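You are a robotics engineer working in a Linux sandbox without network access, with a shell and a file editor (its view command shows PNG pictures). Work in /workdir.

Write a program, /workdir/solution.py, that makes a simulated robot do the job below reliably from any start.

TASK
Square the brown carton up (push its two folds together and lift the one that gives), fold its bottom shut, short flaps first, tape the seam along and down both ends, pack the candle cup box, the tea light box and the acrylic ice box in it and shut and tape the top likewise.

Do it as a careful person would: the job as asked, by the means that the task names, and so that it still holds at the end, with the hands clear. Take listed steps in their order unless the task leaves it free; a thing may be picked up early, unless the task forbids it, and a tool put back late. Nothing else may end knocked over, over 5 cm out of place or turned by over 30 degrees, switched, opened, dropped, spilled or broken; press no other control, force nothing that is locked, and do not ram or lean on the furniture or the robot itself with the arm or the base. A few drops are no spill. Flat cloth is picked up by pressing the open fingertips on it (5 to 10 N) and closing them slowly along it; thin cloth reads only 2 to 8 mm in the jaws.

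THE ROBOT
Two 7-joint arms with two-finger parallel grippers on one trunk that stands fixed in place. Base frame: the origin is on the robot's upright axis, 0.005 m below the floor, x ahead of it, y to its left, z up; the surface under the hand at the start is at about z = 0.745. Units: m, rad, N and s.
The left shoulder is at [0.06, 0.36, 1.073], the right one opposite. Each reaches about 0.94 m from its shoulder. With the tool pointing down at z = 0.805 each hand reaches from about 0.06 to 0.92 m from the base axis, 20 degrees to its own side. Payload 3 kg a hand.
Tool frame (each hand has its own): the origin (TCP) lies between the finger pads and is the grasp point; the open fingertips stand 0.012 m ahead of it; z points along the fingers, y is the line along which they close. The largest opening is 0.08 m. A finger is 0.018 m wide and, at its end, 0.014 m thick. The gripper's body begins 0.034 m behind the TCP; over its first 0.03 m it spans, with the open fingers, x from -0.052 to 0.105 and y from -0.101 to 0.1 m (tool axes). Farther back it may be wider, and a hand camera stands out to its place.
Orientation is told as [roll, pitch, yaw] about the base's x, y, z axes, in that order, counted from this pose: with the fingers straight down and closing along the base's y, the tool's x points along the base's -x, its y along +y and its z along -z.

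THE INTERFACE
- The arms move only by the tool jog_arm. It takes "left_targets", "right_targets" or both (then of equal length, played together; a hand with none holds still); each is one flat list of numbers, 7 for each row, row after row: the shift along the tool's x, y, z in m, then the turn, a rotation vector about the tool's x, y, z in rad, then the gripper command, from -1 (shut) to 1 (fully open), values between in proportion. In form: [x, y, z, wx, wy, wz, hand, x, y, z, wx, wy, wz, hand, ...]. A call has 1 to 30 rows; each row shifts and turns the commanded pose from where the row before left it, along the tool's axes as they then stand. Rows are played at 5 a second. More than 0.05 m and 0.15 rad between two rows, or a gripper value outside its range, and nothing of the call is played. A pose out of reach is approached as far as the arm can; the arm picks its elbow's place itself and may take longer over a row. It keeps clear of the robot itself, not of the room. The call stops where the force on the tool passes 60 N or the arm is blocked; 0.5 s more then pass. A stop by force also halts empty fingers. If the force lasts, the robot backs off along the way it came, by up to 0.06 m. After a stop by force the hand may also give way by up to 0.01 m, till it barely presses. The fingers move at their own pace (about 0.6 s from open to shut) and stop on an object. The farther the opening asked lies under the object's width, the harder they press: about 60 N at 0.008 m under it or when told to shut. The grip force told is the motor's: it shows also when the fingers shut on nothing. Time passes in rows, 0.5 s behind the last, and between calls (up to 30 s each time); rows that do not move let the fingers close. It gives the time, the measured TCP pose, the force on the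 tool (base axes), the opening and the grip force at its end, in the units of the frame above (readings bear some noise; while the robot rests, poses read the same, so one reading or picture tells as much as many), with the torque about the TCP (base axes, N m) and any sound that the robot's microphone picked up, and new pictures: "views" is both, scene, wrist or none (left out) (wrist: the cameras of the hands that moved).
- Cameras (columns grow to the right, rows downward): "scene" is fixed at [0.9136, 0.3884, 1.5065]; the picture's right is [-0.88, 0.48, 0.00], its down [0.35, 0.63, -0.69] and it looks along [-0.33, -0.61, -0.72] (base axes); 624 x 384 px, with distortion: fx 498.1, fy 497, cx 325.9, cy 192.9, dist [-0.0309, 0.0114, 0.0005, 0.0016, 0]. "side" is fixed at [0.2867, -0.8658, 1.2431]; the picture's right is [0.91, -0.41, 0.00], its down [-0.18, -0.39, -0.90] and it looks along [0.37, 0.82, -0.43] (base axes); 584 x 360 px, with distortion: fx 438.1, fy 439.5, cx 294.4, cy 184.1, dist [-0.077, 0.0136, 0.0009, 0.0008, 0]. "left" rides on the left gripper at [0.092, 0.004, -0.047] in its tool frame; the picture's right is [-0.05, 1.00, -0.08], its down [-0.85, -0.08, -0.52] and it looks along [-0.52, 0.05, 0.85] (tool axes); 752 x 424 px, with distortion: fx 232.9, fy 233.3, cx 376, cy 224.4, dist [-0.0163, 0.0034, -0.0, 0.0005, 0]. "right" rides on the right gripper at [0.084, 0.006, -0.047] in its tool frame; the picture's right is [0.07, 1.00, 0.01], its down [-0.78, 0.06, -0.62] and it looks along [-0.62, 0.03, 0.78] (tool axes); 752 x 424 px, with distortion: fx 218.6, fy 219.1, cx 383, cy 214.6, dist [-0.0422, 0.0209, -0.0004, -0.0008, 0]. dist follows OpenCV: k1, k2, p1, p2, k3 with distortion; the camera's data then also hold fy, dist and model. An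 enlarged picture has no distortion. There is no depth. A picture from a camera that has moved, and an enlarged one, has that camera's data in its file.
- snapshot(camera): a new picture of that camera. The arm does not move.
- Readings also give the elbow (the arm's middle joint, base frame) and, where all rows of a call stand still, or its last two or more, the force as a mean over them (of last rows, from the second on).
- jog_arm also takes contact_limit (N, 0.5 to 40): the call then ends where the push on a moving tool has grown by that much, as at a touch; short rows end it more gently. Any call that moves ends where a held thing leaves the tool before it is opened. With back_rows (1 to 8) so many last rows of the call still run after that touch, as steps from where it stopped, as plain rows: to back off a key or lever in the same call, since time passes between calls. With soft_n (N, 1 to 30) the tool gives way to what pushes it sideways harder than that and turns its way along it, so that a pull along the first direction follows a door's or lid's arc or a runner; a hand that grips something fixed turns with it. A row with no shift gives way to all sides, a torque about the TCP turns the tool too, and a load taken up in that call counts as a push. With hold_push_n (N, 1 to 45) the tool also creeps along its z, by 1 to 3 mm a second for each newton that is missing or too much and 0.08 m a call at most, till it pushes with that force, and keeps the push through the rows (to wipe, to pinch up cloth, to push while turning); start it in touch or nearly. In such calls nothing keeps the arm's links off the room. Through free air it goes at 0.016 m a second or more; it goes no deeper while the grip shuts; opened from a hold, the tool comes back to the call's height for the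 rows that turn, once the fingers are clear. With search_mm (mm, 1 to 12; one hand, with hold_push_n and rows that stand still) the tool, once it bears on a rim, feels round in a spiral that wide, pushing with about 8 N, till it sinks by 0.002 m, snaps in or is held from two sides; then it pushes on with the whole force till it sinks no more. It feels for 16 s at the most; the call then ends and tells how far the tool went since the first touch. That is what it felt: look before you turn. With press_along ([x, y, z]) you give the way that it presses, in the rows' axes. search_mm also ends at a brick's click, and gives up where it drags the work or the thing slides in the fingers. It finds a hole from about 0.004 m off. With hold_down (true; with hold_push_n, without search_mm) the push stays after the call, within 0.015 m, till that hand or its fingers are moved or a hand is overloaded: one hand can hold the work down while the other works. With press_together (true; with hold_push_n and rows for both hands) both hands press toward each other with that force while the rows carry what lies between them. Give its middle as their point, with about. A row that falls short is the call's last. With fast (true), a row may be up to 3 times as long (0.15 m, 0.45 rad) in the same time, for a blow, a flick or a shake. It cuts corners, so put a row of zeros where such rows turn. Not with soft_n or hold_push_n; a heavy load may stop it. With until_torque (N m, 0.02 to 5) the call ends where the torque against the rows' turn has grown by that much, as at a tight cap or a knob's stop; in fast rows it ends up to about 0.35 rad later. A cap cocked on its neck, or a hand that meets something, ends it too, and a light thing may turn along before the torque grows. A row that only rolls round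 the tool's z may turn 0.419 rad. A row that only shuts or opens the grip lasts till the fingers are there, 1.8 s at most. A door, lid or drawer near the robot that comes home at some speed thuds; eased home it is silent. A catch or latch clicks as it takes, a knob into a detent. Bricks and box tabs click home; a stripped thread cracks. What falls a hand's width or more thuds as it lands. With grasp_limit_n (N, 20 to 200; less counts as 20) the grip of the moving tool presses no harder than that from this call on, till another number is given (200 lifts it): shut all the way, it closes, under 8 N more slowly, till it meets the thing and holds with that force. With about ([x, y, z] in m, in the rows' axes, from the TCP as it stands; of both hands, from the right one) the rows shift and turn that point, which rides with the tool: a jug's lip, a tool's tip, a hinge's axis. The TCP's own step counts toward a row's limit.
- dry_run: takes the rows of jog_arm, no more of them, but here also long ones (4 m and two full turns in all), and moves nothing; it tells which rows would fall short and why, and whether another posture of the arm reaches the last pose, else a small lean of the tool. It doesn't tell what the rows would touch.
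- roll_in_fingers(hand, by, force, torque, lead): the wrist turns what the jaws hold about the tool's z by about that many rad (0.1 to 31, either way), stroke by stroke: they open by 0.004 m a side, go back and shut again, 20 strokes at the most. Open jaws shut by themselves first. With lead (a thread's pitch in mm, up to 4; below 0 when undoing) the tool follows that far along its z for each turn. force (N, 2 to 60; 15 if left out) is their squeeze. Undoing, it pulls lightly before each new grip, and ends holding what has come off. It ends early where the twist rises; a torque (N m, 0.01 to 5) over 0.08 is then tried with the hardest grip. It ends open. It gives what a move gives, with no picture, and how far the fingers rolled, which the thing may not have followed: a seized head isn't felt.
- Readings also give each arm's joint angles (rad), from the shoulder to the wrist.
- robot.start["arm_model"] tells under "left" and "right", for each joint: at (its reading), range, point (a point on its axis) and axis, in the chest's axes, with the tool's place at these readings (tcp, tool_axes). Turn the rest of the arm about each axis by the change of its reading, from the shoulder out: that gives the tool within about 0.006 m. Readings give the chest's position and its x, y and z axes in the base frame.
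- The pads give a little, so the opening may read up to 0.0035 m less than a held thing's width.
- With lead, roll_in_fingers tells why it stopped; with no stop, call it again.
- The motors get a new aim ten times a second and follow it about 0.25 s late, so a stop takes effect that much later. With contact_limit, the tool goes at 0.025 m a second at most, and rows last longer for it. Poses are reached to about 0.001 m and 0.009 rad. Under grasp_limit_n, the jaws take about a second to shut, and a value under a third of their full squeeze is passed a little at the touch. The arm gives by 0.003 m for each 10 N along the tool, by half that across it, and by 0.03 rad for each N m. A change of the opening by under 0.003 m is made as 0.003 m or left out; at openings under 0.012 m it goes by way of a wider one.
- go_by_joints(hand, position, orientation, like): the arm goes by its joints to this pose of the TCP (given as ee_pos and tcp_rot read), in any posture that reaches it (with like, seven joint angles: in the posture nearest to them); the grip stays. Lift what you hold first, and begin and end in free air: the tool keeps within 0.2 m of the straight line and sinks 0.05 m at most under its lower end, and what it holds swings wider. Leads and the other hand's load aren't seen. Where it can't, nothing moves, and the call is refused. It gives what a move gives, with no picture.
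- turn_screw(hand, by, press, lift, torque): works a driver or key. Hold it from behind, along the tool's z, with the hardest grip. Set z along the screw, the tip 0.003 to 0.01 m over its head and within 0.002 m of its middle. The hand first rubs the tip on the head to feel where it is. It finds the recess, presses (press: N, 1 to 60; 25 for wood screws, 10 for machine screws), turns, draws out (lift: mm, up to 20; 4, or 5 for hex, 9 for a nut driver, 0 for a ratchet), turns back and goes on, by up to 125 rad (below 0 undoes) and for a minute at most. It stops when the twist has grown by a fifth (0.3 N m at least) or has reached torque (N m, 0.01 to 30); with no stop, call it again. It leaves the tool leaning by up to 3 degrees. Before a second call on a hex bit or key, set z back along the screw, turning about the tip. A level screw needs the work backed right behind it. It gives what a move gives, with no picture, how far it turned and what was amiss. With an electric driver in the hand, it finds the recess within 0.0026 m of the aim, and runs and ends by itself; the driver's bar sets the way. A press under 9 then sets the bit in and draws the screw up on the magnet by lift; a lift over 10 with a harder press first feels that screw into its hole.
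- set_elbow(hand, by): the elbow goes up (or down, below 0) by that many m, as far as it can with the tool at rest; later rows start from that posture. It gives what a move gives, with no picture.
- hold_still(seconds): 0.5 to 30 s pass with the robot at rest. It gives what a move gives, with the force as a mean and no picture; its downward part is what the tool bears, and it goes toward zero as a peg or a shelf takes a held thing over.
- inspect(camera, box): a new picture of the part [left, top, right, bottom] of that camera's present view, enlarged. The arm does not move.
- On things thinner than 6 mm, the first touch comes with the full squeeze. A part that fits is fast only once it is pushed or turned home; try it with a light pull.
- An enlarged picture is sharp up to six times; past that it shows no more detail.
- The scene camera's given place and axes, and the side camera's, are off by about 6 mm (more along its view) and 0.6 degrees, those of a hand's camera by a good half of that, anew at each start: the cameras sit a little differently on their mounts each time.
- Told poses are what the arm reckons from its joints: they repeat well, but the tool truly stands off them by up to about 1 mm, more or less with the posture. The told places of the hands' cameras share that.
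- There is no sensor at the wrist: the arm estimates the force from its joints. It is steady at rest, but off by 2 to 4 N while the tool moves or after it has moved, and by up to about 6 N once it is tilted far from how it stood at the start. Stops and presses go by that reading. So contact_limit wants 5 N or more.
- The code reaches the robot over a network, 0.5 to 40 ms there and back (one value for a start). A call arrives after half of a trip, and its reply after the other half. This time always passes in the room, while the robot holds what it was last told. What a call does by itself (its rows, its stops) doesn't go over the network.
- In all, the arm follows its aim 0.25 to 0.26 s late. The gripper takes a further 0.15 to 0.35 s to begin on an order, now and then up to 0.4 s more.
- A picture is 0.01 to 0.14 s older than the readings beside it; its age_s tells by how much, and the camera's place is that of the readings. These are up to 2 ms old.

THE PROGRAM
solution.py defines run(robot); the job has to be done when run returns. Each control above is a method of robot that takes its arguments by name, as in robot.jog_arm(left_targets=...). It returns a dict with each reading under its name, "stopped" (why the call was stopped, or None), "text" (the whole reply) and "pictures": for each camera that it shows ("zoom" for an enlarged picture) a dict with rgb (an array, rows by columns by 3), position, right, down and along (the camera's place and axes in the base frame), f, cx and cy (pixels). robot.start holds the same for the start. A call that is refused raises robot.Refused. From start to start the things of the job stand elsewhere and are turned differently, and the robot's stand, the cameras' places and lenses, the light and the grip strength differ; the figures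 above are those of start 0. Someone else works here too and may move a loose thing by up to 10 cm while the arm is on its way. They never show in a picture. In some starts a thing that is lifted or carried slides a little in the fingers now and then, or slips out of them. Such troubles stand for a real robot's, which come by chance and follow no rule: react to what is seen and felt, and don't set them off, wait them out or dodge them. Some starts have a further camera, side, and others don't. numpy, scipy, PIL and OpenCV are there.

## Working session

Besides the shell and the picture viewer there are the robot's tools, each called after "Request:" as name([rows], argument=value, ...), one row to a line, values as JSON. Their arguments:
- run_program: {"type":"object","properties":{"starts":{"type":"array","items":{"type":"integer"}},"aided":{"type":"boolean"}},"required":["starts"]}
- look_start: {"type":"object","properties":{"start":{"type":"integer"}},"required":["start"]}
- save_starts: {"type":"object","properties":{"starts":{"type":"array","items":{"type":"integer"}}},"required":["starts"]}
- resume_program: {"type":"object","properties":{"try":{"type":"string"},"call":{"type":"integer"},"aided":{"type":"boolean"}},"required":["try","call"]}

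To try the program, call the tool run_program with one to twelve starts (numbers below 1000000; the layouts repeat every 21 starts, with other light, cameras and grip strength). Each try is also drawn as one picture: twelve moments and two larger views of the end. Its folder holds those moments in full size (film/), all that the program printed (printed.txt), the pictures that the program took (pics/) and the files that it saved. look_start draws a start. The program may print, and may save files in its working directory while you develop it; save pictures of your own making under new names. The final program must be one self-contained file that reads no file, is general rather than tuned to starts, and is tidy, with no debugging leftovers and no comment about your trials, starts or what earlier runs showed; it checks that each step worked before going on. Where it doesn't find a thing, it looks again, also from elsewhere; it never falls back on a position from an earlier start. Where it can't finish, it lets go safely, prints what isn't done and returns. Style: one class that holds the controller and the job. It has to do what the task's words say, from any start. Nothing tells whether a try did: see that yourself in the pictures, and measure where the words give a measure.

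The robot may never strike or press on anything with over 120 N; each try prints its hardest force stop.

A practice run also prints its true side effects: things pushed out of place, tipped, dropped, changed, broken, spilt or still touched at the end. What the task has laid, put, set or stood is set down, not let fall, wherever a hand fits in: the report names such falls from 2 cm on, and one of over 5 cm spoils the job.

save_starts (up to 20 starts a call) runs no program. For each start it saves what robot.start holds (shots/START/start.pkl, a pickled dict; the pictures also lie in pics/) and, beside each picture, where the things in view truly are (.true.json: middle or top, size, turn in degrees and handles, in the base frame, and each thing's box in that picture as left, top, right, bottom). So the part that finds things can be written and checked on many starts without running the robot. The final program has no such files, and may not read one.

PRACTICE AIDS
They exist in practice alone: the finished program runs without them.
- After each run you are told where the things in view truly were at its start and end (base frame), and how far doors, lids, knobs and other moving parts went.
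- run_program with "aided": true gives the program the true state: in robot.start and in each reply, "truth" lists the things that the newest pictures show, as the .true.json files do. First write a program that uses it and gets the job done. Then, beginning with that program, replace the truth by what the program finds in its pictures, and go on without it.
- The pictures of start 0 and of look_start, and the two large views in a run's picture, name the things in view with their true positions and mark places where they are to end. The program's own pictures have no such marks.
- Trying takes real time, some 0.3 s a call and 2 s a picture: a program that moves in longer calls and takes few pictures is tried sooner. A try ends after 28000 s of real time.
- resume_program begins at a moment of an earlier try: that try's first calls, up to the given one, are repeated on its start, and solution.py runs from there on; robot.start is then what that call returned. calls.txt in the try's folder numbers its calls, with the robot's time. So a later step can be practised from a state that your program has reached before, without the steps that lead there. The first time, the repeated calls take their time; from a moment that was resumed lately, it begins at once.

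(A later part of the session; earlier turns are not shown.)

```bash
cd /workdir && cat src/a_poses.py src/b_motion.py
```

```text
# ---------------------------------------------------------------------- poses of the hands

def opening(carton, angle, press, prop_lean, lift_lean):
    """Both hands at the folds of the lying carton: one props the fold on the table, the other lifts the one that gives."""
    along, edge = heading(carton.yaw), FINGERTIP[3]
    prop, lifter = HANDS if along[1] < 0 else HANDS[::-1]
    low = carton.middle - along * LENGTH / 2
    high = carton.middle + along * LENGTH / 2 + slant(along, 90 - angle) * WIDTH
    prop_axes, lift_axes = lean(-along, prop_lean), lean(along, lift_lean)
    height = 0.0155 * sin(prop_lean) + 0.0025 * cos(prop_lean) + 0.0004 - BOARD
    steep = angle > 50
    inward = press / 2 + steep * (height * cos(angle) - BOARD) / sin(angle)
    return {prop: (low + UP * height + along * inward - prop_axes @ edge, prop_axes, jaws(0.04)),
            lifter: (high - unit(high - low) * press / 2 + steep * (UP * 0.003 - along * 0.002) - lift_axes @ edge, lift_axes, jaws(0.04))}


def raising(carton, away=0.0):
    """The ways, (hand, pose), to take the bottom flap of the lying carton's uppermost wall, or to stand `away` from it."""
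    along, bottom = heading(carton.yaw), heading(carton.yaw - 90)
    hinge = carton.middle + slant(along, 90 - carton.angle) * WIDTH + bottom * (LONG_HINGE + away)
    return [(hand, (*on_flap(hinge - slant(bottom, 45) * 0.014, bottom, along * along[1] * SIDE[hand], 45), OPEN))
            for hand in HANDS]


def sides(carton, long):
    """The outward direction of the long or the short wall that faces each hand."""
    out = heading(carton.yaw + 90 + (0 if long else carton.angle))
    toward = out if long else heading(carton.yaw)
    return {hand: out * np.copysign(SIDE[hand], (out @ toward) * toward[1] * SIDE[hand]) for hand in HANDS}


def hinge_of(carton, out):
    """The middle of the upper hinge of the wall that faces `out`."""
    along, across = heading(carton.yaw), heading(carton.yaw + carton.angle)
    if abs(out @ along) < 0.1:
        return carton.middle + across * np.sign(out @ across) * WIDTH / 2 + UP * LONG_HINGE
    return carton.middle + along * np.sign(out @ along) * LENGTH / 2 + UP * SHORT_HINGE


def held_flaps(carton, long):
    """For each hand its flap: the hinge, the outward direction and the side of the hand's camera."""
    return {hand: (hinge_of(carton, out), out, np.cross(UP, out) * SIDE[hand]) for hand, out in sides(carton, long).items()}


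def on_flap(hinge, out, camera, splay, tilt=None):
    """A hand that holds a flap which is splayed outward by so many degrees."""
    return hinge + slant(out, splay) * 0.05, frame(-slant(out, splay if tilt is None else tilt), camera)


def bending(flaps, splay, lift):
    return {hand: raised(on_flap(*flap, splay), lift) for hand, flap in flaps.items()}


def flap_index(carton, out):
    return int(np.argmax([heading(carton.yaw + side + wall) @ out for side in (-90, 90) for wall in (carton.angle, 180)]))


def near_flap(carton):
    """The outward direction of the open flap that faces the robot, or else the left."""
    outs = [out for long in (False, True) for out in sides(carton, long).values()]
    return min(outs, key=lambda out: out @ [1, -0.5, 0] + (carton.folds[flap_index(carton, out)] > 20))


def far_side(carton):
    """The outward direction of the long wall that faces away from the robot."""
    return heading(wrap(carton.yaw + 90, 180))


def swivelling(carton, goal, by):
    """The carton's near flap at steps along a turn and a slide to a goal."""
    out, flaps = near_flap(carton), []
    for step in between(carton, changed(carton, middle=goal, yaw=carton.yaw + by)):
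        turned = turn(UP, step.yaw - carton.yaw) @ out
        flaps.append((hinge_of(step, turned), turned, np.cross(turned, UP)))
    return flaps


def on_face(carton, out, fold, radius, axes):
    """A hand whose fingertips touch the outside of a flap that is folded inward by so many degrees."""
    normal = slant(out, 90 - fold)
    return touching(hinge_of(carton, out) + slant(out, -fold) * radius + normal * BOARD, normal, axes), axes, jaws(0.07)


def pushing(carton, outs, fold, away=0.0):
    """Hands that push their flaps in from the side, or stand `away` from them."""
    folds, radii, leans = np.transpose(PUSHING)
    return {hand: back_from(on_face(carton, out, fold, np.interp(fold, folds, radii), lean(out, np.interp(fold, folds, leans))), away)
            for hand, out in outs.items()}


def pressing(carton, out, camera):
    """The poses through which a hand presses a half folded long flap home from above."""
    return [on_face(carton, out, fold, 0.046, frame(-slant(out, 18), camera)) for fold in (35, 52, 67, 84, 100)]


def trapping(carton, fold, height, away=0.0):
    """The left hand on the side edge of the far long flap, or `away` from it; the right one's open fingertips so high
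    over both short flaps."""
    out, side = far_side(carton), np.cross(UP, far_side(carton))
    flap = slant(out, -fold)
    edge = hinge_of(carton, out) + flap * 0.061 + side * (LENGTH / 2 - 0.013)
    return {"left": back_from((edge, frame(-side - flap * 0.15, -flap)), away),
            "right": (carton.middle - out * 0.03 + UP * (SHORT_HINGE + BOARD + 0.012 + height), frame(-UP, -out), OPEN)}


def clasping(carton, lift, turned, squeeze):
    """Both hands with their fingertips on the long walls of the carton, which is lifted and turned end over end."""
    outs, poses = sides(carton, True), {}
    for hand, out in outs.items():
        axes = turn(outs["left"], turned) @ lean(out, 77 + 26 * turned / 180)
        spot = carton.middle + UP * (lift - 0.009) + out * (WIDTH / 2 + BOARD - squeeze)
        poses[hand] = touching(spot, out, axes), axes, OPEN
    return poses


def shifting(carton):
    """The hands that take a standing carton along: one at an open flap if there is one, or else both at its walls."""
    if min(carton.folds) < 20:
        return {"left": on_flap(*swivelling(carton, carton.middle, 0)[0], 20)}
    return clasping(carton, 0.02, 2 * carton.lower_fold, -0.03)


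def seam(carton):
    """The direction of the seam, away from the robot."""
    return heading(wrap(carton.yaw, 180))


def rolling(carton, along, up, slope):
    """The tape gun with its roller at a place of the carton's section along the seam."""
    ahead = seam(carton)
    axes = frame(np.cross(ahead, UP), -slant(ahead, slope))
    return changed(thing("tape gun", carton.middle + ahead * along + UP * up - axes @ ROLLER), frame=axes)


def grips(item, pitches):
    """The ways, (hand, pose), to grip the tape gun by its handle or a box across its width."""
    along = heading(item.yaw)
    if item.name == "tape gun":
        return [("right", (item.middle + UP * 0.001, frame(-UP, -along), jaws(0.055)))]
    _, width, height = item.size
    poses = [(item.middle + UP * (height / 2 - 0.015) + slant(way, pitch) * 0.012, frame(-slant(way, pitch), -way),
              jaws(width + 0.016)) for way in (along, -along) for pitch in pitches]
    return [(hand, pose) for pose in poses for hand in HANDS]


def on_roll(gun, short, tilt, gap):
    """The way to set the edge of the right hand's far pad on the gun's roll, so far short of its middle."""
    roll = gun.middle + axes_of(gun) @ ROLL_TOP
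    out = unit((roll - shoulder("right")) * [1, 1, 0])
    axes = frame(-slant(out, -tilt), np.cross(out, UP))
    return "right", (roll - out * short - axes @ [0, -gap / 2, 0.012], axes, jaws(gap))


def presses(item):
    """The ways, (hand, pose), to set fingertips on a thing's top. On the tape gun they reach as far as they can."""
    if item.name == "tape gun":
        ways = [on_roll(item, short, tilt, 0.05) for short in (0.022, 0.028, 0.034, 0.04) for tilt in (33, 38)]
        return [min(ways, key=lambda way: max(strain("right", *way[1][:2]), 0.992))]
    if item.name == "carton":
        spot, yaws, grip = item.middle + heading(item.yaw) * LENGTH / 2 + UP * 0.008, range(0, 360, 45), OPEN
    else:
        spot, yaws, grip = item.middle + UP * item.size[2] / 2, (90, 270), jaws(item.size[0] - 0.045)
    return [(hand, (spot + UP * 0.012, frame(-UP, heading(item.yaw + yaw)), grip)) for yaw in yaws for hand in HANDS]


def tows(item):
    """The ways, (hand, pose), to grip a thing from afar: by an end, or the tape gun between its roll and the boss on its hub."""
    if item.name == "carton":
        return []
    if item.name in BOXES:
        return [(hand, (position - unit(axes[:, 2] * [1, 1, 0]) * (item.size[0] / 2 - 0.022), axes, grip))
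                for hand, (position, axes, grip) in grips(item, (-22, 22, 35))]
    back = -heading(item.yaw)
    ways = [("right", (item.middle + back * 0.095 + UP * 0.001, lean(back, tilt), jaws(0.055))) for tilt in (0, 12, 24, 32)]
    return ways + [on_roll(item, 0.0535 - 0.08 * cos(tilt), tilt, 0.08) for tilt in (14, 23)]


def carried(pose, item, goal):
    """Where a hand's pose on a thing comes to when the thing is brought to a goal."""
    spin = axes_of(goal) @ axes_of(item).T
    return (goal.middle + spin @ (pose[0] - item.middle), spin @ pose[1], *pose[2:])


def room(hand, pose, blocks):
    """How much a pose has to spare, in the arm's reach and round the hand."""
    return np.minimum(ARM * (1 - strain(hand, *pose[:2])), clearance(arm_points(hand, *pose), blocks))


def toil(hand, pose, blocks):
    """Ranks poses: by their strain, unless they lack reach or room."""
    effort = max(strain(hand, *pose[:2]), 0.88)
    return effort ** 8 + 1000 * max(effort - 0.985, 0) - 200 * min(room(hand, pose, blocks), 0.005)


def most_room(ways, shifts, blocks):
    """The room that the best of the ways has, for each shift of these."""
    return np.max([room(hand, (pose[0] + shifts, *pose[1:]), blocks) for hand, pose in ways], axis=0)


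def reach_to_spare(stages, shifts):
    """How much reach the arms have to spare through all stages, for each shift of these."""
    return ARM * (1 - np.max([strain(hand, pose[0] + shifts, pose[1]) for stage in stages for hand, pose in stage.items()], axis=0))


def taken_up(stages, items):
    """Points, about a centimetre apart, over the hands at all stages and over the things."""
    points = np.concatenate([arm_points(hand, *pose) for stage in stages for hand, pose in stage.items()] + [*map(outline, items)])
    return points[np.unique(np.round(points / 0.01), axis=0, return_index=True)[1]]


def leaving_room(options, count):
    """Of the options, (effort, thing at a place), the one that is easiest together with so many more apart from it."""
    options = sorted(options, key=first)[::len(options) // 700 + 1]
    efforts, rims = np.array([effort for effort, _ in options]), np.array([outline(item) for _, item in options])
    apart = free = np.array([clearance(rims, blocks_of([item])) > 0.042 for _, item in options])
    total = 1.01 * efforts
    for _ in range(count):
        further = np.where(free, efforts, 9)
        total, free = total + further.min(axis=1), free & apart[further.argmin(axis=1)]
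    return options[total.argmin()][1]


def risk(*margins):
    """Grows steeply as any of the margins shrinks, and passes 1 before one is used up."""
    return sum(np.exp(-margin / 0.012) for margin in margins)
class CartonJob:
    """Drives the two arms through the whole job."""

    def __init__(self, robot):
        self.robot = robot
        self.reading = robot.start
        self.aim = {hand: self.pose(hand) for hand in HANDS}
        self.grip = {hand: OPEN for hand in HANDS}
        self.wound = {hand: 0.0 for hand in HANDS}
        self.mounts = {hand: SimpleNamespace(error=np.zeros(6)) for hand in HANDS}
        self.table, self.table_edges = TABLE, []
        self.carton = self.gun = self.leaflet = None
        self.boxes = []
        self.work = self.gun_home = self.load = self.slipped = self.roller = None
        self.holding_down = self.squared = False

    # ------------------------------------------------------------------ moving

    def pose(self, hand):
        axes = Rotation.from_euler("xyz", self.reading[hand + "_tcp_rot"]).as_matrix() @ DOWN
        return np.array(self.reading[hand + "_ee_pos"]), axes

    def force(self, hand):
        return np.array(self.reading[hand + "_ft_force"])

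    def gap(self, hand):
        return self.reading[hand + "_finger_gap"]

    def heard(self):
        return " ".join(re.findall("heard: (.*)", self.reading["text"]))

    def twist(self, hand):
        return abs(self.reading[hand + "_joint angles"][2])

    def by_leaflet(self, hand, pose):
        return clearance(arm_points(hand, *pose), blocks_of([self.leaflet])) < 0.025

    def rows(self, goals, speed, spin):
        """Divides the ways through the goals, (position, axes, grip) for each hand, into rows."""
        now = {hand: (*self.aim[hand], self.grip[hand]) for hand in goals}
        rows = {hand: [] for hand in goals}
        for stage in zip(*goals.values()):
            legs, count = {}, 1
            for hand, goal in zip(goals, stage):
                start = now[hand]
                goal = tuple(goal) + (None,) * (3 - len(goal))
                end = now[hand] = tuple(a if b is None else b for a, b in zip(start, goal))
                first = swing_and_roll(hand, *start[:2], self.wound[hand])
                last = swing_and_roll(hand, *end[:2], first[3])
                self.wound[hand] = last[3]
                angle = np.linalg.norm((last - first)[:3]) + abs(last[3] - first[3])
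                pace = min(speed, 0.06) if self.by_leaflet(hand, start) or self.by_leaflet(hand, end) else speed
                count = max(count, int(np.ceil(max(length(end[0] - start[0]) / pace, angle / spin) / 0.2)))
                legs[hand] = start[0], end[0], first, last, end[2]
            for hand, (here, there, first, last, grip) in legs.items():
                for share in np.arange(1, count + 1) / count:
                    angles = first + (last - first) * share
                    axes = Rotation.from_rotvec(angles[:3]) * Rotation.from_rotvec(UP * angles[3])
                    rows[hand].append((here + (there - here) * share, axes.as_matrix() @ DOWN, grip))
        return rows

    def targets(self, hand, rows):
        position, axes = self.aim[hand]
        numbers = []
        for there, to_axes, grip in rows:
            numbers += [*axes.T @ (there - position), *Rotation.from_matrix(axes.T @ to_axes).as_rotvec(), grip]
            position, axes = there, to_axes
        return [float(number) for number in numbers]

    def follow(self, goals, speed=0.22, spin=0.7, **options):
        """Moves the hands through their goals. Returns False where a touch ended the move. It goes on after a row that
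        fell a little short, after an alarm about a thing that is still held, and once after a jolt at the force limit."""
        rows, jolted = self.rows(goals, speed, spin), False
        for _ in range(MOST_CALLS):
            targets = {hand + "_targets": self.targets(hand, rows[hand][:30]) for hand in rows}
            self.reading = self.robot.jog_arm(**targets, **options)
            stopped, short = self.reading["stopped"] or "", re.search(r"out of reach.*?row (\d+)", self.reading["text"])
            alarm = re.search(r"row (\d+) \((left|right) hand.*left the tool", stopped)
            jolt = not jolted and re.search(r"row (\d+).*its limit at 6[01] N", stopped)
            played = int((alarm or jolt or short or (0, 30))[1])
            wanted = {hand: rows[hand][:played][-1] for hand in rows}
            rows = {hand: [wanted[hand]] * bool(stopped) + rows[hand][played:] for hand in rows}
            for hand, row in wanted.items():
                self.aim[hand], self.grip[hand] = self.pose(hand) if stopped or short else row[:2], row[2]
            if alarm:
                require(self.keeps_hold(alarm[2]), stopped)
            elif stopped and not jolt:
                require("contact_limit" in options, stopped)
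                return False
            require(not short or all(alike(row, self.aim[hand]) for hand, row in wanted.items()), "a pose was out of reach")
            if not all(rows.values()):
                return True
            if stopped or short:
                rows, jolted = self.rows(rows, 1.1 * speed, 0.72), jolted or jolt
        raise RuntimeError("a move does not come to its end")

    def move(self, *stages, **options):
        """Moves the hands together through stages, each a goal for every hand."""
        return self.follow({hand: [stage[hand] for stage in stages] for hand in stages[0]}, **options)

    def shift(self, hands, by, **options):
        return self.move({hand: (self.aim[hand][0] + by,) for hand in hands}, **options)

    def withdraw(self, hands, distance, speed=0.1):
        self.move({hand: back_from(self.aim[hand], distance) for hand in hands}, speed=speed)

    def settle(self, hands=HANDS, grip=None, **options):
        """Lets the hands rest, so that their forces read true, and sets their fingers."""
        self.follow({hand: [(None, None, grip)] * 3 for hand in hands}, **options)

    def set_jaws(self, hand, *openings):
        self.follow({hand: [(None, None, jaws(opening)) for opening in openings for _ in range(4)]})

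    def wait(self, seconds):
        self.reading = self.robot.hold_still(seconds=seconds)

    def above(self, hand, position, axes):
        """A place over all things on the table, as nearly above a pose as the arm reaches."""
        position = np.r_[position[:2], max(position[2], self.table + 0.32)]
        while np.linalg.norm(wrist(hand, position, axes)) > 0.97 * ARM:
            position = position + unit((shoulder(hand) - position) * [1, 1, 0]) * 0.005
        return position

    def travel(self, goals):
        """Goes up, over and down to goals in free air. What the hands then lack is made up in the next move."""
        ways = {hand: [(self.above(hand, *self.aim[hand]),), (self.above(hand, *goal[:2]), *goal[1:]), goal, goal]
                for hand, goal in goals.items()}
        there = all(length(goal[0] - self.aim[hand][0]) < 0.005 for hand, goal in goals.items())
        self.follow({hand: way[2 * there:] for hand, way in ways.items()})
        self.aim.update({hand: self.pose(hand) for hand in goals})

    def home(self, *hands):
        """Brings hands aside, and unwinds an arm whose shoulder has twisted on the way."""
        goals = {hand: (np.array([0.45, 0.56 * SIDE[hand] - 0.04, self.table + 0.33]), DOWN) for hand in hands}
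        try:
            if not all(alike(self.aim[hand], goals[hand]) for hand in hands):
                self.travel(goals)
        except RuntimeError as trouble:
            require(all(self.aim[hand][0][2] > self.table + 0.25 and self.keeps_hold(hand) for hand in hands), trouble)
        for hand, goal in goals.items():
            if self.twist(hand) > 0.6 or not alike(self.aim[hand], goal):
                with suppress(self.robot.Refused):
                    self.reading = self.robot.go_by_joints(hand=hand, position=goal[0].tolist(), orientation=[0, 0, 0], like=REST)
                self.aim[hand] = self.pose(hand)

    def make_way(self, hand):
        if not self.holding_down:
            self.home(OTHER[hand])
```

```bash
cd /workdir && cat src/c_look.py src/d_plan.py src/j_job.py
```

```text
    # ------------------------------------------------------------------ looking

    def look(self, hands=HANDS):
        self.settle(hands, views="wrist")
        return [view_of(self.reading["pictures"][hand], self.mounts[hand]) for hand in hands]

    def look_round(self, offset):
        views = []
        for x, y, z, inward, tilt in SURVEY:
            self.move({hand: (offset + [x, y * SIDE[hand], z], lean(-heading(-inward * SIDE[hand]), tilt), OPEN)
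                       for hand in HANDS})
            views += self.look()
        self.home(*HANDS)
        return views

    def spot(self, views, item, within, yaws, height=0.0):
        """A thing as the views bear it out best, and the share of its edges that show. A box may lie on either face,
        on the table or on the flat carton; a carton that is not yet squared may stand at any angle."""
        trials = laid(item, self.table) if item.name in BOXES else [changed(item)]
        if item.name in BOXES and not height and self.carton.lying:
            trials += laid(item, self.table + 3 * BOARD)
        if item.name == "carton" and item.angle != FLAT and not self.squared:
            trials += [changed(item, angle=float(angle)) for angle in range(3, 85 if item.lying else 115, 13)]
        outside = self.carton if self.squared and item.name in BOXES else None
        found = [(locate(views, trial, within, yaws, height=height, outside=outside), trial) for trial in trials]
        return max(found, key=lambda entry: entry[0] + 0.04 * (entry is found[0]))[::-1]

    def make_out(self, views):
        """Finds the things of the job anywhere ahead. Returns the names of those that do not show."""
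        middle, self.table = np.array([0.65, -0.05, 0.0]), TABLE
        found = [self.spot(views, thing(name, middle), 0.55, np.arange(0, 180, 6), 0.012) for name in BOXES]
        self.table = np.median([box.middle[2] - box.size[2] / 2 for box, _ in found])
        flat = thing("carton", middle + UP * (self.table + BOARD), lying=True, angle=FLAT, folds=np.zeros(4), lower_fold=0)
        found += [self.spot(views, item, 0.6, np.arange(-180, 180, 3))
                  for item in (thing("tape gun", middle + UP * (self.table + 0.029)), flat)]
        *self.boxes, self.gun, self.carton = map(first, found)
        return [item.name for item, support in found if support < 0.27]

    def survey(self):
        """Finds the things, the table's height and edges, and how the hands' cameras truly sit."""
        for offset in (Y * -0.06, X * 0.03 - Y * 0.15):
            views = self.look_round(offset)
            missing = self.make_out(views)
            if not missing:
                break
        require(not missing, "not to be seen: " + ", ".join(missing))
        things = [*self.boxes, self.gun, self.carton]
        rise = self.touch_table(things) - self.table
        self.table += rise
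        for item in things:
            item.middle[2] = self.table + item.size[2] / 2 if item.name in BOXES else item.middle[2] + rise
        errors = [(mount, "error", step) for mount in self.mounts.values() for step in np.diag([0.003] * 3 + [0.006] * 3)]
        fit(views, things, errors + [knob for item in things for knob in knobs_of(item)])
        self.leaflet = thing("leaflet", [0.8, -0.05, self.table])
        if locate(views, self.leaflet, 0.5, np.arange(-180, 20, 2), tries=10) < 0.45:
            self.leaflet = None
        self.table_edges = table_edges(views, self.table, np.array([item.middle for item in [*things, self.leaflet] if item]))
        if self.leaflet:
            self.table_edges.append(short_of_wall(self.leaflet, self.table_edges))
        self.gun_home = changed(self.gun)

    def touch_table(self, things):
        """Feels for the table's height at a bare spot among the things."""
        blocks = blocks_of(things)
        spots = np.random.default_rng(0).dirichlet([0.5] * len(things), 800) @ [item.middle for item in things]
        spots[:, 2] = self.table + 0.012
        ways = [(hand, (0 * X, lean(heading(yaw), 0), jaws(0.014))) for hand in HANDS for yaw in range(90, 271, 30)]
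        spot = spots[np.argmin(risk(clearance(spots[:, None], blocks) - 0.03, most_room(ways, spots, blocks)) + 0.1 * spots @ X)]
        hand, (_, *rest) = max(ways, key=lambda way: most_room([way], spot, blocks))
        self.travel({hand: (spot + UP * 0.025, *rest)})
        require(not self.move({hand: (spot - UP * 0.02,)}, speed=0.012, contact_limit=6), "the table is not where it seems")
        height = self.pose(hand)[0][2] - 0.0123
        self.home(hand)
        return height

    def vantage(self, hand, item, swing, distance):
        """A pose from which a hand's camera sees a thing, past the carton if that stands before it."""
        out, options = heading(bearing(shoulder(hand) - item.middle) - swing * SIDE[hand]), []
        screens = [] if item is self.carton else shape(self.carton)[0]
        for away in np.linspace(-0.04, 0.26, 6):
            position, axes = np.r_[(item.middle + out * away)[:2], self.table + 0.33], lean(out, 150 * away - 15)
            beyond = max(strain(hand, position, axes) - 0.97, 0.3 - position[0], 0)
            seen = in_sight(outline(item), position + axes @ CAMERA, screens).mean()
            options.append((1000 * beyond - seen + 2 * abs(away - distance), (position, axes, OPEN)))
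        return min(options, key=first)[1]

    def look_from(self, goals):
        """Travels to poses, by way of home where an empty arm has twisted, and looks with those hands."""
        self.home(*(hand for hand in goals if self.twist(hand) > 0.8 and not self.load))
        self.travel(goals)
        return self.look(list(goals))

    def find(self, item):
        """Looks where a thing is now, from other places too if need be. Returns the views that show it."""
        hands, looks = nearer_hands(item), [(15, 0.2, 0.22), (45, 0.2, 0.3)]
        if item is not self.carton or item.lying:
            hands, looks = hands[:1], [*looks, (15, -0.04, 0.3)]
            self.make_way(*hands)
        for swing, distance, within in looks:
            views = self.look_from({hand: self.vantage(hand, item, swing, distance) for hand in hands})
            seen, support = self.spot(views, item, within, item.yaw + np.arange(-90, 90, 3))
            self.log("found", seen, support)
            if support > (0.35 if item is self.carton else 0.5) - 0.08 * near(seen, item, 0.03, 10):
                vars(item).update(vars(seen))
                return views
        raise RuntimeError("the %s is not to be seen" % item.name)

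    def approach(self, item, goals):
        """Travels to poses close by a thing, and makes sure that it has not been moved meanwhile."""
        views, there, elsewhere = self.look_from(goals), changed(item), changed(item)
        support = fit(views, [there], knobs_of(there))
        gain = locate(views, elsewhere, 0.12, item.yaw + np.arange(-30, 31, 3)) - support
        seen = elsewhere if gain > 0.12 else there
        self.log("approach", item, there, elsewhere, gain, support)
        require(near(seen, item, 0.008 if support > 0.33 else 0.02, 6), "the %s has been moved" % item.name)

    def find_carton(self):
        """Looks at the standing carton, and at how far each of its upper flaps is folded."""
        views = self.find(self.carton)
        for index in (1, 3, 0, 2):
            self.carton.folds[index] = seen_fold(views, self.carton, index)
        fit(views, [self.carton], knobs_of(self.carton))
        self.log("carton", views)

    # ------------------------------------------------------------------ planning

    def on_table(self, points):
        """How far each point lies inside the table's edges."""
        return np.min([1 + 0 * points @ X] + [offset - points @ normal for normal, offset in self.table_edges], axis=0)

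    def standing(self, place, yaw, shut, folds=0.0):
        """The squared carton as it would stand on its flaps' tips or on its shut bottom."""
        middle = np.r_[place[:2], self.table + (TO_SHUT_FACE if shut else TO_FLAP_TIPS)]
        return thing("carton", middle, yaw, lying=False, angle=90.0, folds=np.full(4, folds), lower_fold=90 * shut)

    def work_at(self, yaw, long, states):
        """The hands' outermost stages round a carton at the origin, and the room that this work takes up.
        Each state tells whether the carton stands on its shut bottom, and whether its upper end is being closed."""
        stages, items = [], []
        for shut, closing in states:
            carton = self.standing(np.zeros(2), yaw, shut, -55.0 * shut)
            stages += [{"left": on_flap(*flap, 12)} for flap in swivelling(carton, carton.middle, -90)[::3]]
            items += [changed(carton, yaw=yaw + by) for by in (0, 30, 60)]
            if shut:
                stages += [bending(held_flaps(carton, long), *stage) for stage in ((107, 0.08), (55, 0))]
            elif long:
                stages += [clasping(carton, *stage) for stage in ((0, 0, -0.03), (0.06, 60, 0), (0.06, 120, 0), (-0.048, 180, -0.03))]
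            if closing:
                guns = [rolling(carton, *place) for place in TAPE_CORNERS if long]
                stages += [pushing(carton, sides(carton, long), *stage) for stage in ((-62, 0.05), (-25, 0))]
                stages += [trapping(carton, fold, 0, away) for fold in (carton.folds[1], 60) for away in (0, 0.04) if not long]
                stages += [{"right": (gun.middle, gun.frame @ DOWN)} for gun in guns]
                items += guns
        return stages, taken_up(stages, items)

    def plan_work(self):
        """Chooses where the carton is to stand, and its yaws for work on the long and on the short flaps."""
        places, options = level_grid(X * 0.56, 10, 0.016).reshape(-1, 3), {True: [], False: []}
        states = (False, True), (True, False), (True, True)
        for long, yaw in ((True, 0), (True, 5), (True, 10), (False, -100), (False, -90), (False, -80)):
            stages, points = self.work_at(yaw, long, states[::2])
            leaflet, gun = (clearance(points + places[:, None], blocks_of([item])) for item in (self.leaflet, self.gun))
            cost = risk(reach_to_spare(stages, places), leaflet, self.on_table(places) - 0.11) + 0.1 * risk(gun.clip(0))
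            options[long].append((cost + 0.004 * abs(wrap(yaw, 90)) + 0.5 * length(places - X * 0.56), yaw))
        best = sum(np.min([*map(first, choices)], axis=0) for choices in options.values()).argmin()
        yaws = {long: min(choices, key=lambda choice: choice[0][best])[1] for long, choices in options.items()}
        ahead, whole = (np.concatenate([self.work_at(yaw, long, part)[1] for long, yaw in yaws.items()]) + places[best]
                        for part in (states[:2], states[::2]))
        self.work = SimpleNamespace(place=places[best], yaws=yaws, room_ahead=ahead, whole_room=whole,
                                    tall=self.standing(places[best], yaws[True], False, 45.0),
                                    splayed=self.standing(places[best], yaws[False], True, -55.0),
                                    gun=self.within_grasp(self.gun, [self.leaflet]))
        self.log("work")

    def plan_opening(self):
        """Chooses where the flat carton is to be opened. Returns it there, and the room that squaring it up takes."""
        flat, fixed, options = self.carton, blocks_of([self.leaflet, self.gun]), []
        shifts = level_grid(self.work.place - flat.middle * [1, 1, 0], 10, 0.02).reshape(-1, 3)
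        gun_way = self.way_of_gun(self.leaflet)
        for by in range(-100, 101, 10):
            turned, ajar = (changed(flat, yaw=flat.yaw + by, angle=angle) for angle in (FLAT, 35))
            stages, ways = [opening(turned, *stage) for stage in OPENING[::3]], raising(ajar, 0.02)
            points = taken_up(stages + [dict(ways)], [turned])
            ends = flat.middle + heading(turned.yaw) * [[-0.095], [0.2]] + shifts[:, None]
            cost = risk(reach_to_spare(stages, shifts) - 0.01, most_room(ways, shifts, fixed) - 0.01,
                        clearance(points + shifts[:, None], fixed),
                        self.on_table(flat.middle + shifts) - 0.08, self.on_table(ends).min(axis=1) - 0.03)
            cost += 8 * (0.01 - self.apart(ajar, shifts, gun_way)).clip(0)
            options += [(effort, changed(turned, middle=flat.middle + shift), points + shift)
                        for effort, shift in zip(cost + 0.7 * length(shifts) + 0.001 * abs(by), shifts) if effort < 3]
        least = min(clearance(outline(flat), fixed), 0.01) - 0.003
        standing = [self.standing(self.work.place, yaw, True) for yaw in range(0, 180, 15)]
        for _, goal, points in sorted(options, key=first):
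            if clearance(taken_up([], between(flat, goal)), fixed) > least:
                return goal, np.r_[points, taken_up([], standing)]
        raise RuntimeError("there is no room to open the carton")

    def others(self, *items):
        names = [item.name for item in items]
        return [other for other in (self.leaflet, self.gun, self.carton, *self.boxes) if other and other.name not in names]

    def free_grips(self, item, pitches=PITCHES):
        return [way for way in grips(item, pitches) if room(*way, blocks_of(self.others(item))) > 0.002]

    def shifts_on_table(self, item, cells, cell):
        """The shifts that leave a thing safely on the table, and its outline after each."""
        shifts = level_grid(0 * X, cells, cell).reshape(-1, 3)
        rims = outline(item) + shifts[:, None]
        safe = self.on_table(rims).min(axis=1) > (0.005 if item.name in BOXES else -0.03)
        safe &= length((item.middle + shifts)[:, :2]) < 1.05
        return shifts[safe], rims[safe]

    def within_grasp(self, item, others, pitches=PITCHES):
        """The thing at the nearest place that it can slide to among the others, and where it is good to grip."""
        (shifts, rims), solid = self.shifts_on_table(item, 30, 0.01), blocks_of(others)
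        least = min(clearance(outline(item), solid), 0.006) - 0.002
        cost = risk(most_room(grips(item, pitches), shifts, solid) - 0.003) + 0.5 * length(shifts)
        ways = [way for way in tows(item) + presses(item) if room(*way, solid) > -0.005]
        cost += 0.2 * risk(most_room(ways or presses(item), shifts, solid).clip(0))
        cost += np.any([clearance(rims - shifts[:, None] * share, solid) < least for share in np.arange(0, 1, 0.1)], axis=0)
        require(cost.min(initial=1) < 1, "the %s cannot be got at" % item.name)
        return changed(item, middle=item.middle + shifts[cost.argmin()])

    def uncovering(self, item, pitches):
        """The least shift of the squared carton that leaves room to grip a thing or, failing this, one that leaves room to
        set it down elsewhere; else None."""
        carton, solid = self.carton, blocks_of(self.others(self.carton))
        shifts = self.shifts_on_table(changed(carton, folds=np.zeros(4)), 14, 0.015)[0]
        freed = np.max([np.minimum(room(hand, pose, blocks_of(self.others(item, carton))),
                                   clearance(arm_points(hand, *pose) - shifts[:, None], bulk(carton)) - 0.008)
                        for hand, pose in grips(item, pitches)], axis=0)
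        points = taken_up([shifting(carton)], [carton])
        passing = np.min([clearance(points + shifts[:, None] * share, solid) for share in np.linspace(0.2, 1, 5)], axis=0)
        stages = [shifting(carton), {nearer_hands(item)[0]: (carton.middle, DOWN)}]
        cost = risk(passing, reach_to_spare(stages, shifts), self.on_table(carton.middle + shifts) - 0.06)
        away = shifts @ unit(carton.middle - item.middle) * bool(self.free_grips(item))
        cost += np.minimum(risk(freed - 0.002), 1.15 - 4.5 * away.clip(0, 0.12)) + 0.5 * length(shifts) + (length(shifts) < 0.021)
        return shifts[cost.argmin()] if cost.min() < 1 else None

    def moves_ahead(self, item, shifts):
        """How often a thing would have to be moved again before it is used, for each shift of these."""
        work, fixed = self.work, [self.leaflet, self.work.gun if item.name in BOXES else None]
        upright = most_room(grips(item, PACKING.get(item.name, [0])[-1:]), shifts, blocks_of([work.splayed, *fixed]))
        hidden = [most_room(grips(item, PITCHES), shifts, blocks_of([carton, *fixed])) < 0.015 for carton in (work.tall, work.splayed)]
        in_the_way = np.minimum(self.apart(item, shifts, work.room_ahead), upright) < 0.015
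        return sum(hidden) + in_the_way + 3 * risk((self.apart(item, shifts, work.gun_way) - 0.012).clip(0)) * (item.name in BOXES)

    def apart(self, item, shifts, busy):
        return clearance(busy[busy[:, 2] < self.table + 0.08] - shifts[:, None], blocks_of([item]))

    def free_spot(self, item, busy, pitches):
        """The thing at a place that it can be lifted to and gripped at again, or None. That is clear of the busy points
        or, failing this, nearer the middle, where the other hand can take it on."""
        others, options = self.others(item), []
        solid, loose = blocks_of(others), blocks_of([other for other in others if other.name in (*BOXES, "tape gun")])
        for by in range(-90, 91, 30):
            turned = changed(item, yaw=item.yaw + by)
            if item.name in BOXES:
                turned.middle = np.r_[item.middle[:2], self.table + item.size[2] / 2]
            shifts, rims = self.shifts_on_table(turned, 40, 0.015)
            cost = risk(clearance(rims, solid) - 0.005, clearance(rims, loose) - 0.03, self.on_table(rims).min(axis=1) + 0.01)
            shifts, cost = shifts[cost < 1], cost[cost < 1]
            cost += risk(most_room([(hand, carried(pose, item, turned)) for hand, pose in self.free_grips(item)], shifts, solid) - 0.003)
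            shifts, cost = shifts[cost < 1], cost[cost < 1]
            margins = self.apart(turned, shifts, busy) - 0.012, most_room(grips(turned, pitches), shifts, solid) - 0.005
            effort = np.where(np.min(margins, axis=0) > 0, risk(*margins) + 0.5 * (length(shifts) + self.moves_ahead(turned, shifts)),
                              6 + 5 * length(item.middle + shifts - self.work.place)) + cost + 0.0003 * abs(by)
            options += [(value, changed(turned, middle=turned.middle + shift)) for value, shift in zip(effort, shifts)]
        least, spot = min(options, key=first, default=(6, item))
        if least >= 6:
            return None if near(item, spot, 0.04, 360) else spot
        waiting = [box for box in self.boxes if box is not item and clearance(busy, blocks_of([box])) < 0.012]
        return leaving_room([option for option in options if option[0] < 6], len(waiting))

    # ------------------------------------------------------------------ the job

    def come_clear(self):
        """Lets go, sets down what is held and brings the hands clear."""
        self.aim, self.holding_down = {hand: self.pose(hand) for hand in HANDS}, False
        load = self.load
        if load and not self.has_load():
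            self.load, self.slipped = None, load.item
            load.item.middle = np.r_[self.aim[load.hand][0][:2], load.item.middle[2]]
        free = [hand for hand in HANDS if not self.load or hand != load.hand]
        self.settle(free, OPEN)
        with suppress(RuntimeError):
            self.withdraw(free, 0.03)
        self.home(*free)
        if self.load:
            self.home(load.hand)
            self.set_down(changed(load.item), over=0.05, slack=0.06)
            self.home(load.hand)

    def recover(self):
        for _ in range(3):
            with suppress(RuntimeError, self.robot.Refused):
                return self.come_clear()
        raise RuntimeError("the hands do not come clear")

    def insist(self, step, *arguments):
        """Takes a step; where that fails, lets go, looks again and takes it anew."""
        for attempt in range(1, ATTEMPTS + 1):
            try:
                if self.work and attempt > 1:
                    self.find(self.carton) if self.carton.lying else self.find_carton()
                    if self.squared and step != self.pack:
                        self.restore_carton()
                return step(*arguments)
            except (RuntimeError, self.robot.Refused) as trouble:
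                print("Trouble:", trouble)
                self.log("trouble")
                self.recover()
                if attempt == ATTEMPTS:
                    raise

    def parts(self):
        long_flaps = [(self.trap_short_flaps,), (self.swivel, True), (self.fold_last_flap,)]
        return [
            ("finding the things and making room", [(self.survey,), (self.make_room_to_open,)]),
            ("squaring the carton up", [(self.open_up,), (self.fetch_gun,), (self.stand_up,), (self.shear,)]),
            ("folding the bottom shut", [(self.fold_short_flaps, 130), *long_flaps]),
            ("taping the bottom", [(self.make_room_to_tape,), (self.tape,)]),
            ("turning the carton over", [(self.turn_over,), (self.splay, True), (self.swivel, False), (self.splay, False)]),
            *(("packing the " + name, [(self.pack, name), (self.find_carton,)]) for name in PACKING),
            ("folding the top shut", [(self.restore_carton,), (self.fold_short_flaps, 105), *long_flaps]),
            ("taping the top", [(self.tape,)]),
            ("putting the tape gun back", [(self.put_gun_back,), (self.home, *HANDS)]),
        ]

    def run(self):
        parts = self.parts()
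        try:
            while parts:
                for step in parts[0][1]:
                    self.insist(*step)
                parts.pop(0)
            print("The carton is packed, shut and taped.")
        except (RuntimeError, self.robot.Refused) as trouble:
            print("Stopped (%s). Not done: %s, and all that follows it." % (trouble, parts[0][0]))
```

```bash
cd /workdir && cat src/e_handle.py src/f_open.py
```

```text
    # ------------------------------------------------------------------ handling things

    def tow(self, hand, pose, item, steps):
        self.move({hand: pose}, speed=0.05, contact_limit=8)
        require(length(self.pose(hand)[0] - pose[0]) < 0.004, "the fingers met something beside the " + item.name)
        if pose[2] == OPEN:
            self.set_jaws(hand, *[0.068 / -pose[1][2, 2] - 0.002] * 2)
        else:
            self.close_on(hand, item)
        self.log("towing", self.gap(hand), self.reading[hand + "_finger_force"], self.pose(hand)[0] - pose[0])
        self.follow({hand: [carried(pose[:2], item, step) for step in steps]}, speed=0.07, spin=0.4)
        self.settle([hand], pose[2])

    def drag(self, hand, pose, item, steps):
        self.move({hand: raised(pose, 0.006)}, speed=0.08)
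        require(not self.move({hand: raised(pose, -0.012)}, speed=0.012, contact_limit=6),
                "the fingers do not meet the " + item.name)
        self.follow({hand: [carried(self.aim[hand], item, step) for step in steps[:1] * 5 + steps]}, speed=0.07, spin=0.4,
                    hold_push_n={"carton": 16, "tape gun": 11}.get(item.name, 7), press_along=(-UP @ pose[1]).tolist())
        self.aim[hand] = self.pose(hand)

    def way_to_slide(self, steps, blocks):
        """The means, the hand and its pose that bring a thing along most easily, and the steps that they reach."""
        item, options = steps[0], []
        for draw, ways, bias in ((self.tow, tows(item), 0), (self.drag, presses(item), 12)):
            for hand, pose in ways:
                poses = [carried(pose, item, step) for step in steps]
                count = max(2, len([*takewhile(lambda there: strain(hand, *there[:2]) < 0.993, poses)]))
                effort = max(toil(hand, there, blocks) for there in poses[:count]) + 50 * (strain(hand, *pose[:2]) > 0.993)
                options.append((effort + bias + 5 * pose[1][2, 2] - 2 * count, draw, hand, pose, steps[:count]))
        return min(options, key=first)[1:]

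    def slide(self, item, goal):
        """Draws a thing over the table toward a goal, in the fingers or under their pressing tips."""
        blocks = blocks_of(self.others(item))
        draw, hand, pose, steps = self.way_to_slide(between(item, goal), blocks)
        least = min(room(hand, carried(pose, item, step), blocks) for step in steps)
        require(least > (-0.04 if self.carton.lying else -0.01), "the %s cannot be got at" % item.name)
        self.make_way(hand)
        self.approach(item, {hand: back_from(pose, 0.05)})
        draw(hand, pose, item, steps)
        self.log("slid", least)
        self.withdraw([hand], 0.04)
        item.middle, item.yaw = steps[-1].middle, steps[-1].yaw
        self.find(item)

    def take(self, item, goals, pitches=PITCHES):
        """Grips a thing in the way that suits both its place and one of its goals, and lifts it. Returns that goal."""
        blocks = blocks_of(self.others(item))
        _, hand, pose, goal = min([(toil(hand, pose, blocks) + toil(hand, carried(pose, item, goal), blocks), hand, pose, goal)
                                   for hand, pose in grips(item, pitches) for goal in goals], key=first)
        self.make_way(hand)
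        self.settle([hand], OPEN)
        self.approach(item, {hand: raised(pose, 0.05)})
        require(self.move({hand: pose}, speed=0.05, contact_limit=8), "the fingers met something beside the " + item.name)
        empty = self.close_on(hand, item)
        position, axes = self.pose(hand)
        offset = axes.T @ (item.middle - position) * [1, 0, 1]
        self.load = SimpleNamespace(hand=hand, item=item, offset=offset, axes=pose[1].T @ axes_of(item), empty=empty)
        self.shift([hand], UP * 0.06, speed=0.08)
        self.check_load()
        return goal

    def close_on(self, hand, item):
        """Grips the gun with full force and a box, whichever face it lies on, with the least. For that the jaws stop
        just short of it and are then asked for its width, which their least step takes them a millimetre past.
        Returns the gap at which they would stand with nothing between them."""
        if item is self.gun:
            self.set_jaws(hand, 0, 0)
            return 0.0
        for box, dent in product(laid(item, item.middle[2] - item.size[2] / 2), (0, 0.001, 0.002)):
            wide = box.size[1] - dent + 0.002
            self.set_jaws(hand, wide + 0.006, wide)
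            empty = min(self.gap(hand), wide + 0.0005) - LEAST_STEP
            self.set_jaws(hand, empty + 0.0009)
            self.log("closed", 1000 * (empty - box.size[1]), 1000 * (self.gap(hand) - empty), self.reading[hand + "_finger_force"])
            if self.squeezes(hand, empty):
                vars(item).update(vars(box))
                return empty
        raise RuntimeError("the fingers do not meet the " + item.name)

    def squeezes(self, hand, empty):
        return self.gap(hand) > empty + 0.00015 or self.reading[hand + "_finger_force"] > 1.1

    def load_width(self):
        return HANDLE if self.load.item is self.gun else self.load.item.size[1]

    def has_load(self):
        hand = self.load.hand
        return abs(self.gap(hand) - self.load_width()) < 0.005 and self.squeezes(hand, self.load.empty)

    def keeps_hold(self, hand):
        """Whether a hand still has the thing or the flap that it has shut on, if any."""
        if self.load and self.load.hand == hand:
            return self.has_load()
        return self.grip[hand] != SHUT or self.gap(hand) > 0.0012

    def check_load(self):
        require(self.has_load(), "the %s is not in the fingers" % self.load.item.name)

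    def look_at_load(self, hand, droops=(0,)):
        """Sees with a hand's camera how the held thing sits between the fingers, where it may have drooped by such angles."""
        load, views, found = self.load, self.look([hand]), []
        self.check_load()
        position, axes = self.pose(load.hand)
        for droop in droops:
            seen = changed(load.item, middle=position + axes @ load.offset, frame=axes @ load.axes, yaw=0.0, pitch=droop)
            knobs = [(seen, "middle", seen.frame[:, axis] * 0.004) for axis in (0, 2)] + [(seen, "pitch", 5.0)]
            found.append((fit(views, [seen], knobs, span=40), seen))
        support, seen = max(found, key=first)
        self.log("load", seen, support)
        if support > 0.35:
            load.offset, load.axes = axes.T @ (seen.middle - position), axes.T @ axes_of(seen)

    def holding(self, goal):
        """The pose of the hand that brings the held thing to a goal."""
        axes = axes_of(goal) @ self.load.axes.T
        return goal.middle - axes @ self.load.offset, axes

    def set_down(self, goal, over=0.02, slack=0.008):
        """Lowers the held thing to a goal, feeling its way from so high over it, and lets it go."""
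        hand, item = self.load.hand, self.load.item
        self.travel({hand: raised(self.holding(goal), over + 0.04)})
        self.look_at_load(hand)
        pose = self.holding(goal)
        self.move({hand: raised(pose, over + 0.03)}, {hand: raised(pose, over)}, speed=0.08)
        self.follow({hand: [raised(pose, height) for height in np.linspace(0.006, -0.002, 5)]}, speed=0.05, contact_limit=7)
        self.log("lowered", self.pose(hand)[0] - pose[0])
        self.check_load()
        require(self.pose(hand)[0][2] - pose[0][2] < slack, "the %s does not go down" % item.name)
        self.settle([hand], jaws(self.load_width() + 0.009))
        item.middle, item.yaw, self.load = goal.middle, goal.yaw, None
        self.withdraw([hand], 0.035, speed=0.05)
        self.shift([hand], UP * over)

    def bring(self, item, goal):
        """Lifts a thing to a goal if one grip suits both places, or else slides it toward there."""
        blocks = blocks_of(self.others(item))
        if any(room(hand, carried(pose, item, goal), blocks) > 0.002 for hand, pose in self.free_grips(item)):
            self.set_down(self.take(item, [goal]))
        else:
            self.slide(item, goal)

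    def uncover(self, item, pitches):
        """Shifts the squared carton where that leaves room to grip a thing. Returns whether it did."""
        shift = self.uncovering(item, pitches) if self.squared else None
        if shift is not None:
            self.bring_carton(self.carton.middle + shift)
        return shift is not None

    def clear_away(self, item, busy, pitches=PITCHES):
        """Brings a thing out of the busy points' way and to where it can be gripped."""
        if not self.free_grips(item):
            self.uncover(item, PITCHES)
        self.find(item)
        for _ in range(6):
            if self.free_grips(item, pitches) and clearance(busy, blocks_of([item])) > 0.008:
                return
            needed = pitches if self.free_grips(item) else PITCHES
            if self.free_grips(item) and (spot := self.free_spot(item, busy, pitches)):
                self.bring(item, spot)
            elif self.uncover(item, needed):
                self.find(item)
            else:
                self.bring(item, self.within_grasp(item, self.others(item), needed))
        raise RuntimeError("the %s stays in the way" % item.name)

    def make_room(self, busy):
        """Clears the boxes from the busy points, first those that are free to grip."""
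        boxes = [box for box in self.boxes if clearance(busy, blocks_of([box])) < 0.012]
        while boxes:
            boxes.sort(key=lambda box: not self.free_grips(box))
            self.clear_away(boxes.pop(0), busy)

    def way_of_gun(self, *fixed):
        """The room that it takes to draw the tape gun within reach past these things."""
        gun = self.gun
        if most_room(grips(gun, PITCHES), 0, blocks_of([self.leaflet])) > 0.002:
            return taken_up([dict(grips(gun, PITCHES))], [])
        steps = between(gun, self.within_grasp(gun, fixed))
        _, hand, pose, _ = self.way_to_slide(steps, blocks_of(fixed))
        return taken_up([{hand: carried(pose, gun, step)} for step in steps], steps)

    def make_room_to_open(self):
        self.plan_work()
        work = self.work
        work.flat, work.room_to_open = self.plan_opening()
        work.gun_way = self.way_of_gun(self.leaflet, changed(work.flat, angle=35.0))
        busy = np.r_[work.room_to_open, taken_up([], between(self.carton, work.flat))]
        self.make_room(busy)
        if clearance(work.place[None] + UP * self.gun.middle[2], blocks_of([self.gun])) < 0.15:
            self.clear_away(self.gun, busy)

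    def fetch_gun(self):
        """Draws the tape gun within reach while the carton still lies low under the forearm."""
        if not self.free_grips(self.gun):
            self.make_room(np.r_[self.work.room_to_open, self.way_of_gun(self.leaflet, self.carton)])
            self.clear_away(self.gun, taken_up([dict(raising(self.carton, 0.04))], []))
            self.find(self.carton)
        self.work.gun, self.work.gun_way = self.gun, NOWHERE

    def make_room_to_tape(self):
        self.make_room(np.r_[self.work.room_ahead, taken_up([dict(grips(self.gun, PITCHES))], [])])

    def put_gun_back(self):
        gun, home = self.gun, self.gun_home
        for distance in (0.02, 0.03, 0.034, 0.037, 0.04):
            self.find(gun)
            if near(gun, home, distance, 500 * distance):
                return
            self.bring(gun, home)
        raise RuntimeError("the tape gun is not in its place")

    # ------------------------------------------------------------------ squaring the carton up

    def lay_out(self):
        """Draws the flat carton toward its place till both hands have room to open it."""
        carton, blocks = self.carton, blocks_of(self.others(self.carton))
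        self.find(carton)
        for wanted in (0.03, 0.02, 0.012, 0.008, 0.004, 0):
            spare = [room(*way, blocks) for stage in OPENING for way in opening(carton, *stage).items()]
            spare.append(most_room(raising(changed(carton, angle=35), 0.02), 0, blocks))
            if min(spare) > wanted or near(carton, self.work.flat, 0.012, 5):
                return
            self.slide(carton, self.work.flat)
        raise RuntimeError("the carton does not slide")

    def open_up(self):
        """Pushes the carton's two folds together and lifts the one that gives."""
        if self.carton.angle > 15 and most_room(raising(self.carton, 0.02), 0, []) > -0.015:
            return
        self.lay_out()
        stages = [opening(self.carton, *stage) for stage in OPENING]
        self.approach(self.carton, {hand: raised(pose, 0.06) for hand, pose in stages[0].items()})
        self.move({hand: raised(pose, 0.012) for hand, pose in stages[0].items()}, speed=0.08)
        self.settle()
        self.aim = {hand: self.pose(hand) for hand in HANDS}
        self.move(*stages[:2], speed=0.03)
        self.carton.angle = 35.0
        for stage in stages[2:4]:
            self.move(stage, speed=0.015)
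        self.move(*stages[4:], speed=0.04, spin=0.25)
        self.log("opened")
        self.wait(SETTING)
        self.move(*stages[:5:-1], *(opening(self.carton, angle, -0.004, 12, 25) for angle in (35, 25)), speed=0.04, spin=0.25)
        self.move({hand: (position + axes[:, 0] * 0.02 + UP * 0.04,) for hand, (position, axes) in self.aim.items()}, speed=0.1)
        self.find(self.carton)
        require(self.carton.angle > 15, "the carton stays flat")

    def stand_up(self):
        """Lifts the half open carton by a bottom flap, and stands it on its top flaps."""
        carton = self.carton
        if not carton.lying:
            return
        self.open_up()
        goal = self.standing(self.work.place, carton.yaw + wrap(self.work.yaws[False] - carton.yaw, 180), False)
        goal.angle, out, ways = carton.angle, heading(goal.yaw + 90), {}
        for (hand, pose), (_, before) in zip(raising(carton), raising(carton, 0.04)):
            camera = turn(UP, goal.yaw - carton.yaw) @ pose[1][:, 0]
            ways[hand] = before, pose, *((hinge_of(goal, out) + UP * height, frame(-slant(out, tilt), camera))
                                         for height, tilt in ((0.114, 10), (0.054, 5)))
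        hand = min(HANDS, key=lambda hand: max(strain(hand, *pose[:2]) for pose in ways[hand]))
        before, pose, hanging, down = ways[hand]
        self.make_way(hand)
        self.approach(carton, {hand: raised(back_from(pose, 0.08), 0.05)})
        self.follow({hand: [raised(before, -0.02), raised(pose, -0.02), raised(pose, 0.005)]}, speed=0.1)
        self.shut_on_flaps([hand], lift=0.18)
        self.move({hand: hanging}, speed=0.12)
        self.log("hanging")
        self.move({hand: down}, speed=0.04)
        vars(carton).update(vars(goal))
        self.let_go([hand])
        self.find_carton()

    def shear(self):
        """Works the carton past square by its short flaps, so that it springs back to square."""
        carton = self.carton
        goal = self.standing(self.work.place, carton.yaw + wrap(self.work.yaws[False] - carton.yaw, 180), False)
        beyond = 135 if carton.angle < 90 else 70
        self.pinch(held_flaps(carton, False), 5 - np.mean(carton.folds[::2]), 10)
        self.move(bending(held_flaps(carton, False), 25, 0.03), speed=0.1)
        for start, end, seconds in ((carton.angle, beyond, SETTING), (beyond, 90, 0.5)):
            states = [changed(goal, angle=angle) for angle in np.linspace(start, end, 12)]
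            self.move(*(bending(held_flaps(state, False), 25, 0.03) for state in states), speed=0.1, spin=0.45)
            self.wait(seconds)
        self.move(bending(held_flaps(goal, False), 12, 0.001), speed=0.05)
        vars(carton).update(vars(goal))
        self.let_go(HANDS)
        self.find_carton()
        require(abs(carton.angle - 90) < 3, "the carton does not stay square")
        self.squared = True
```

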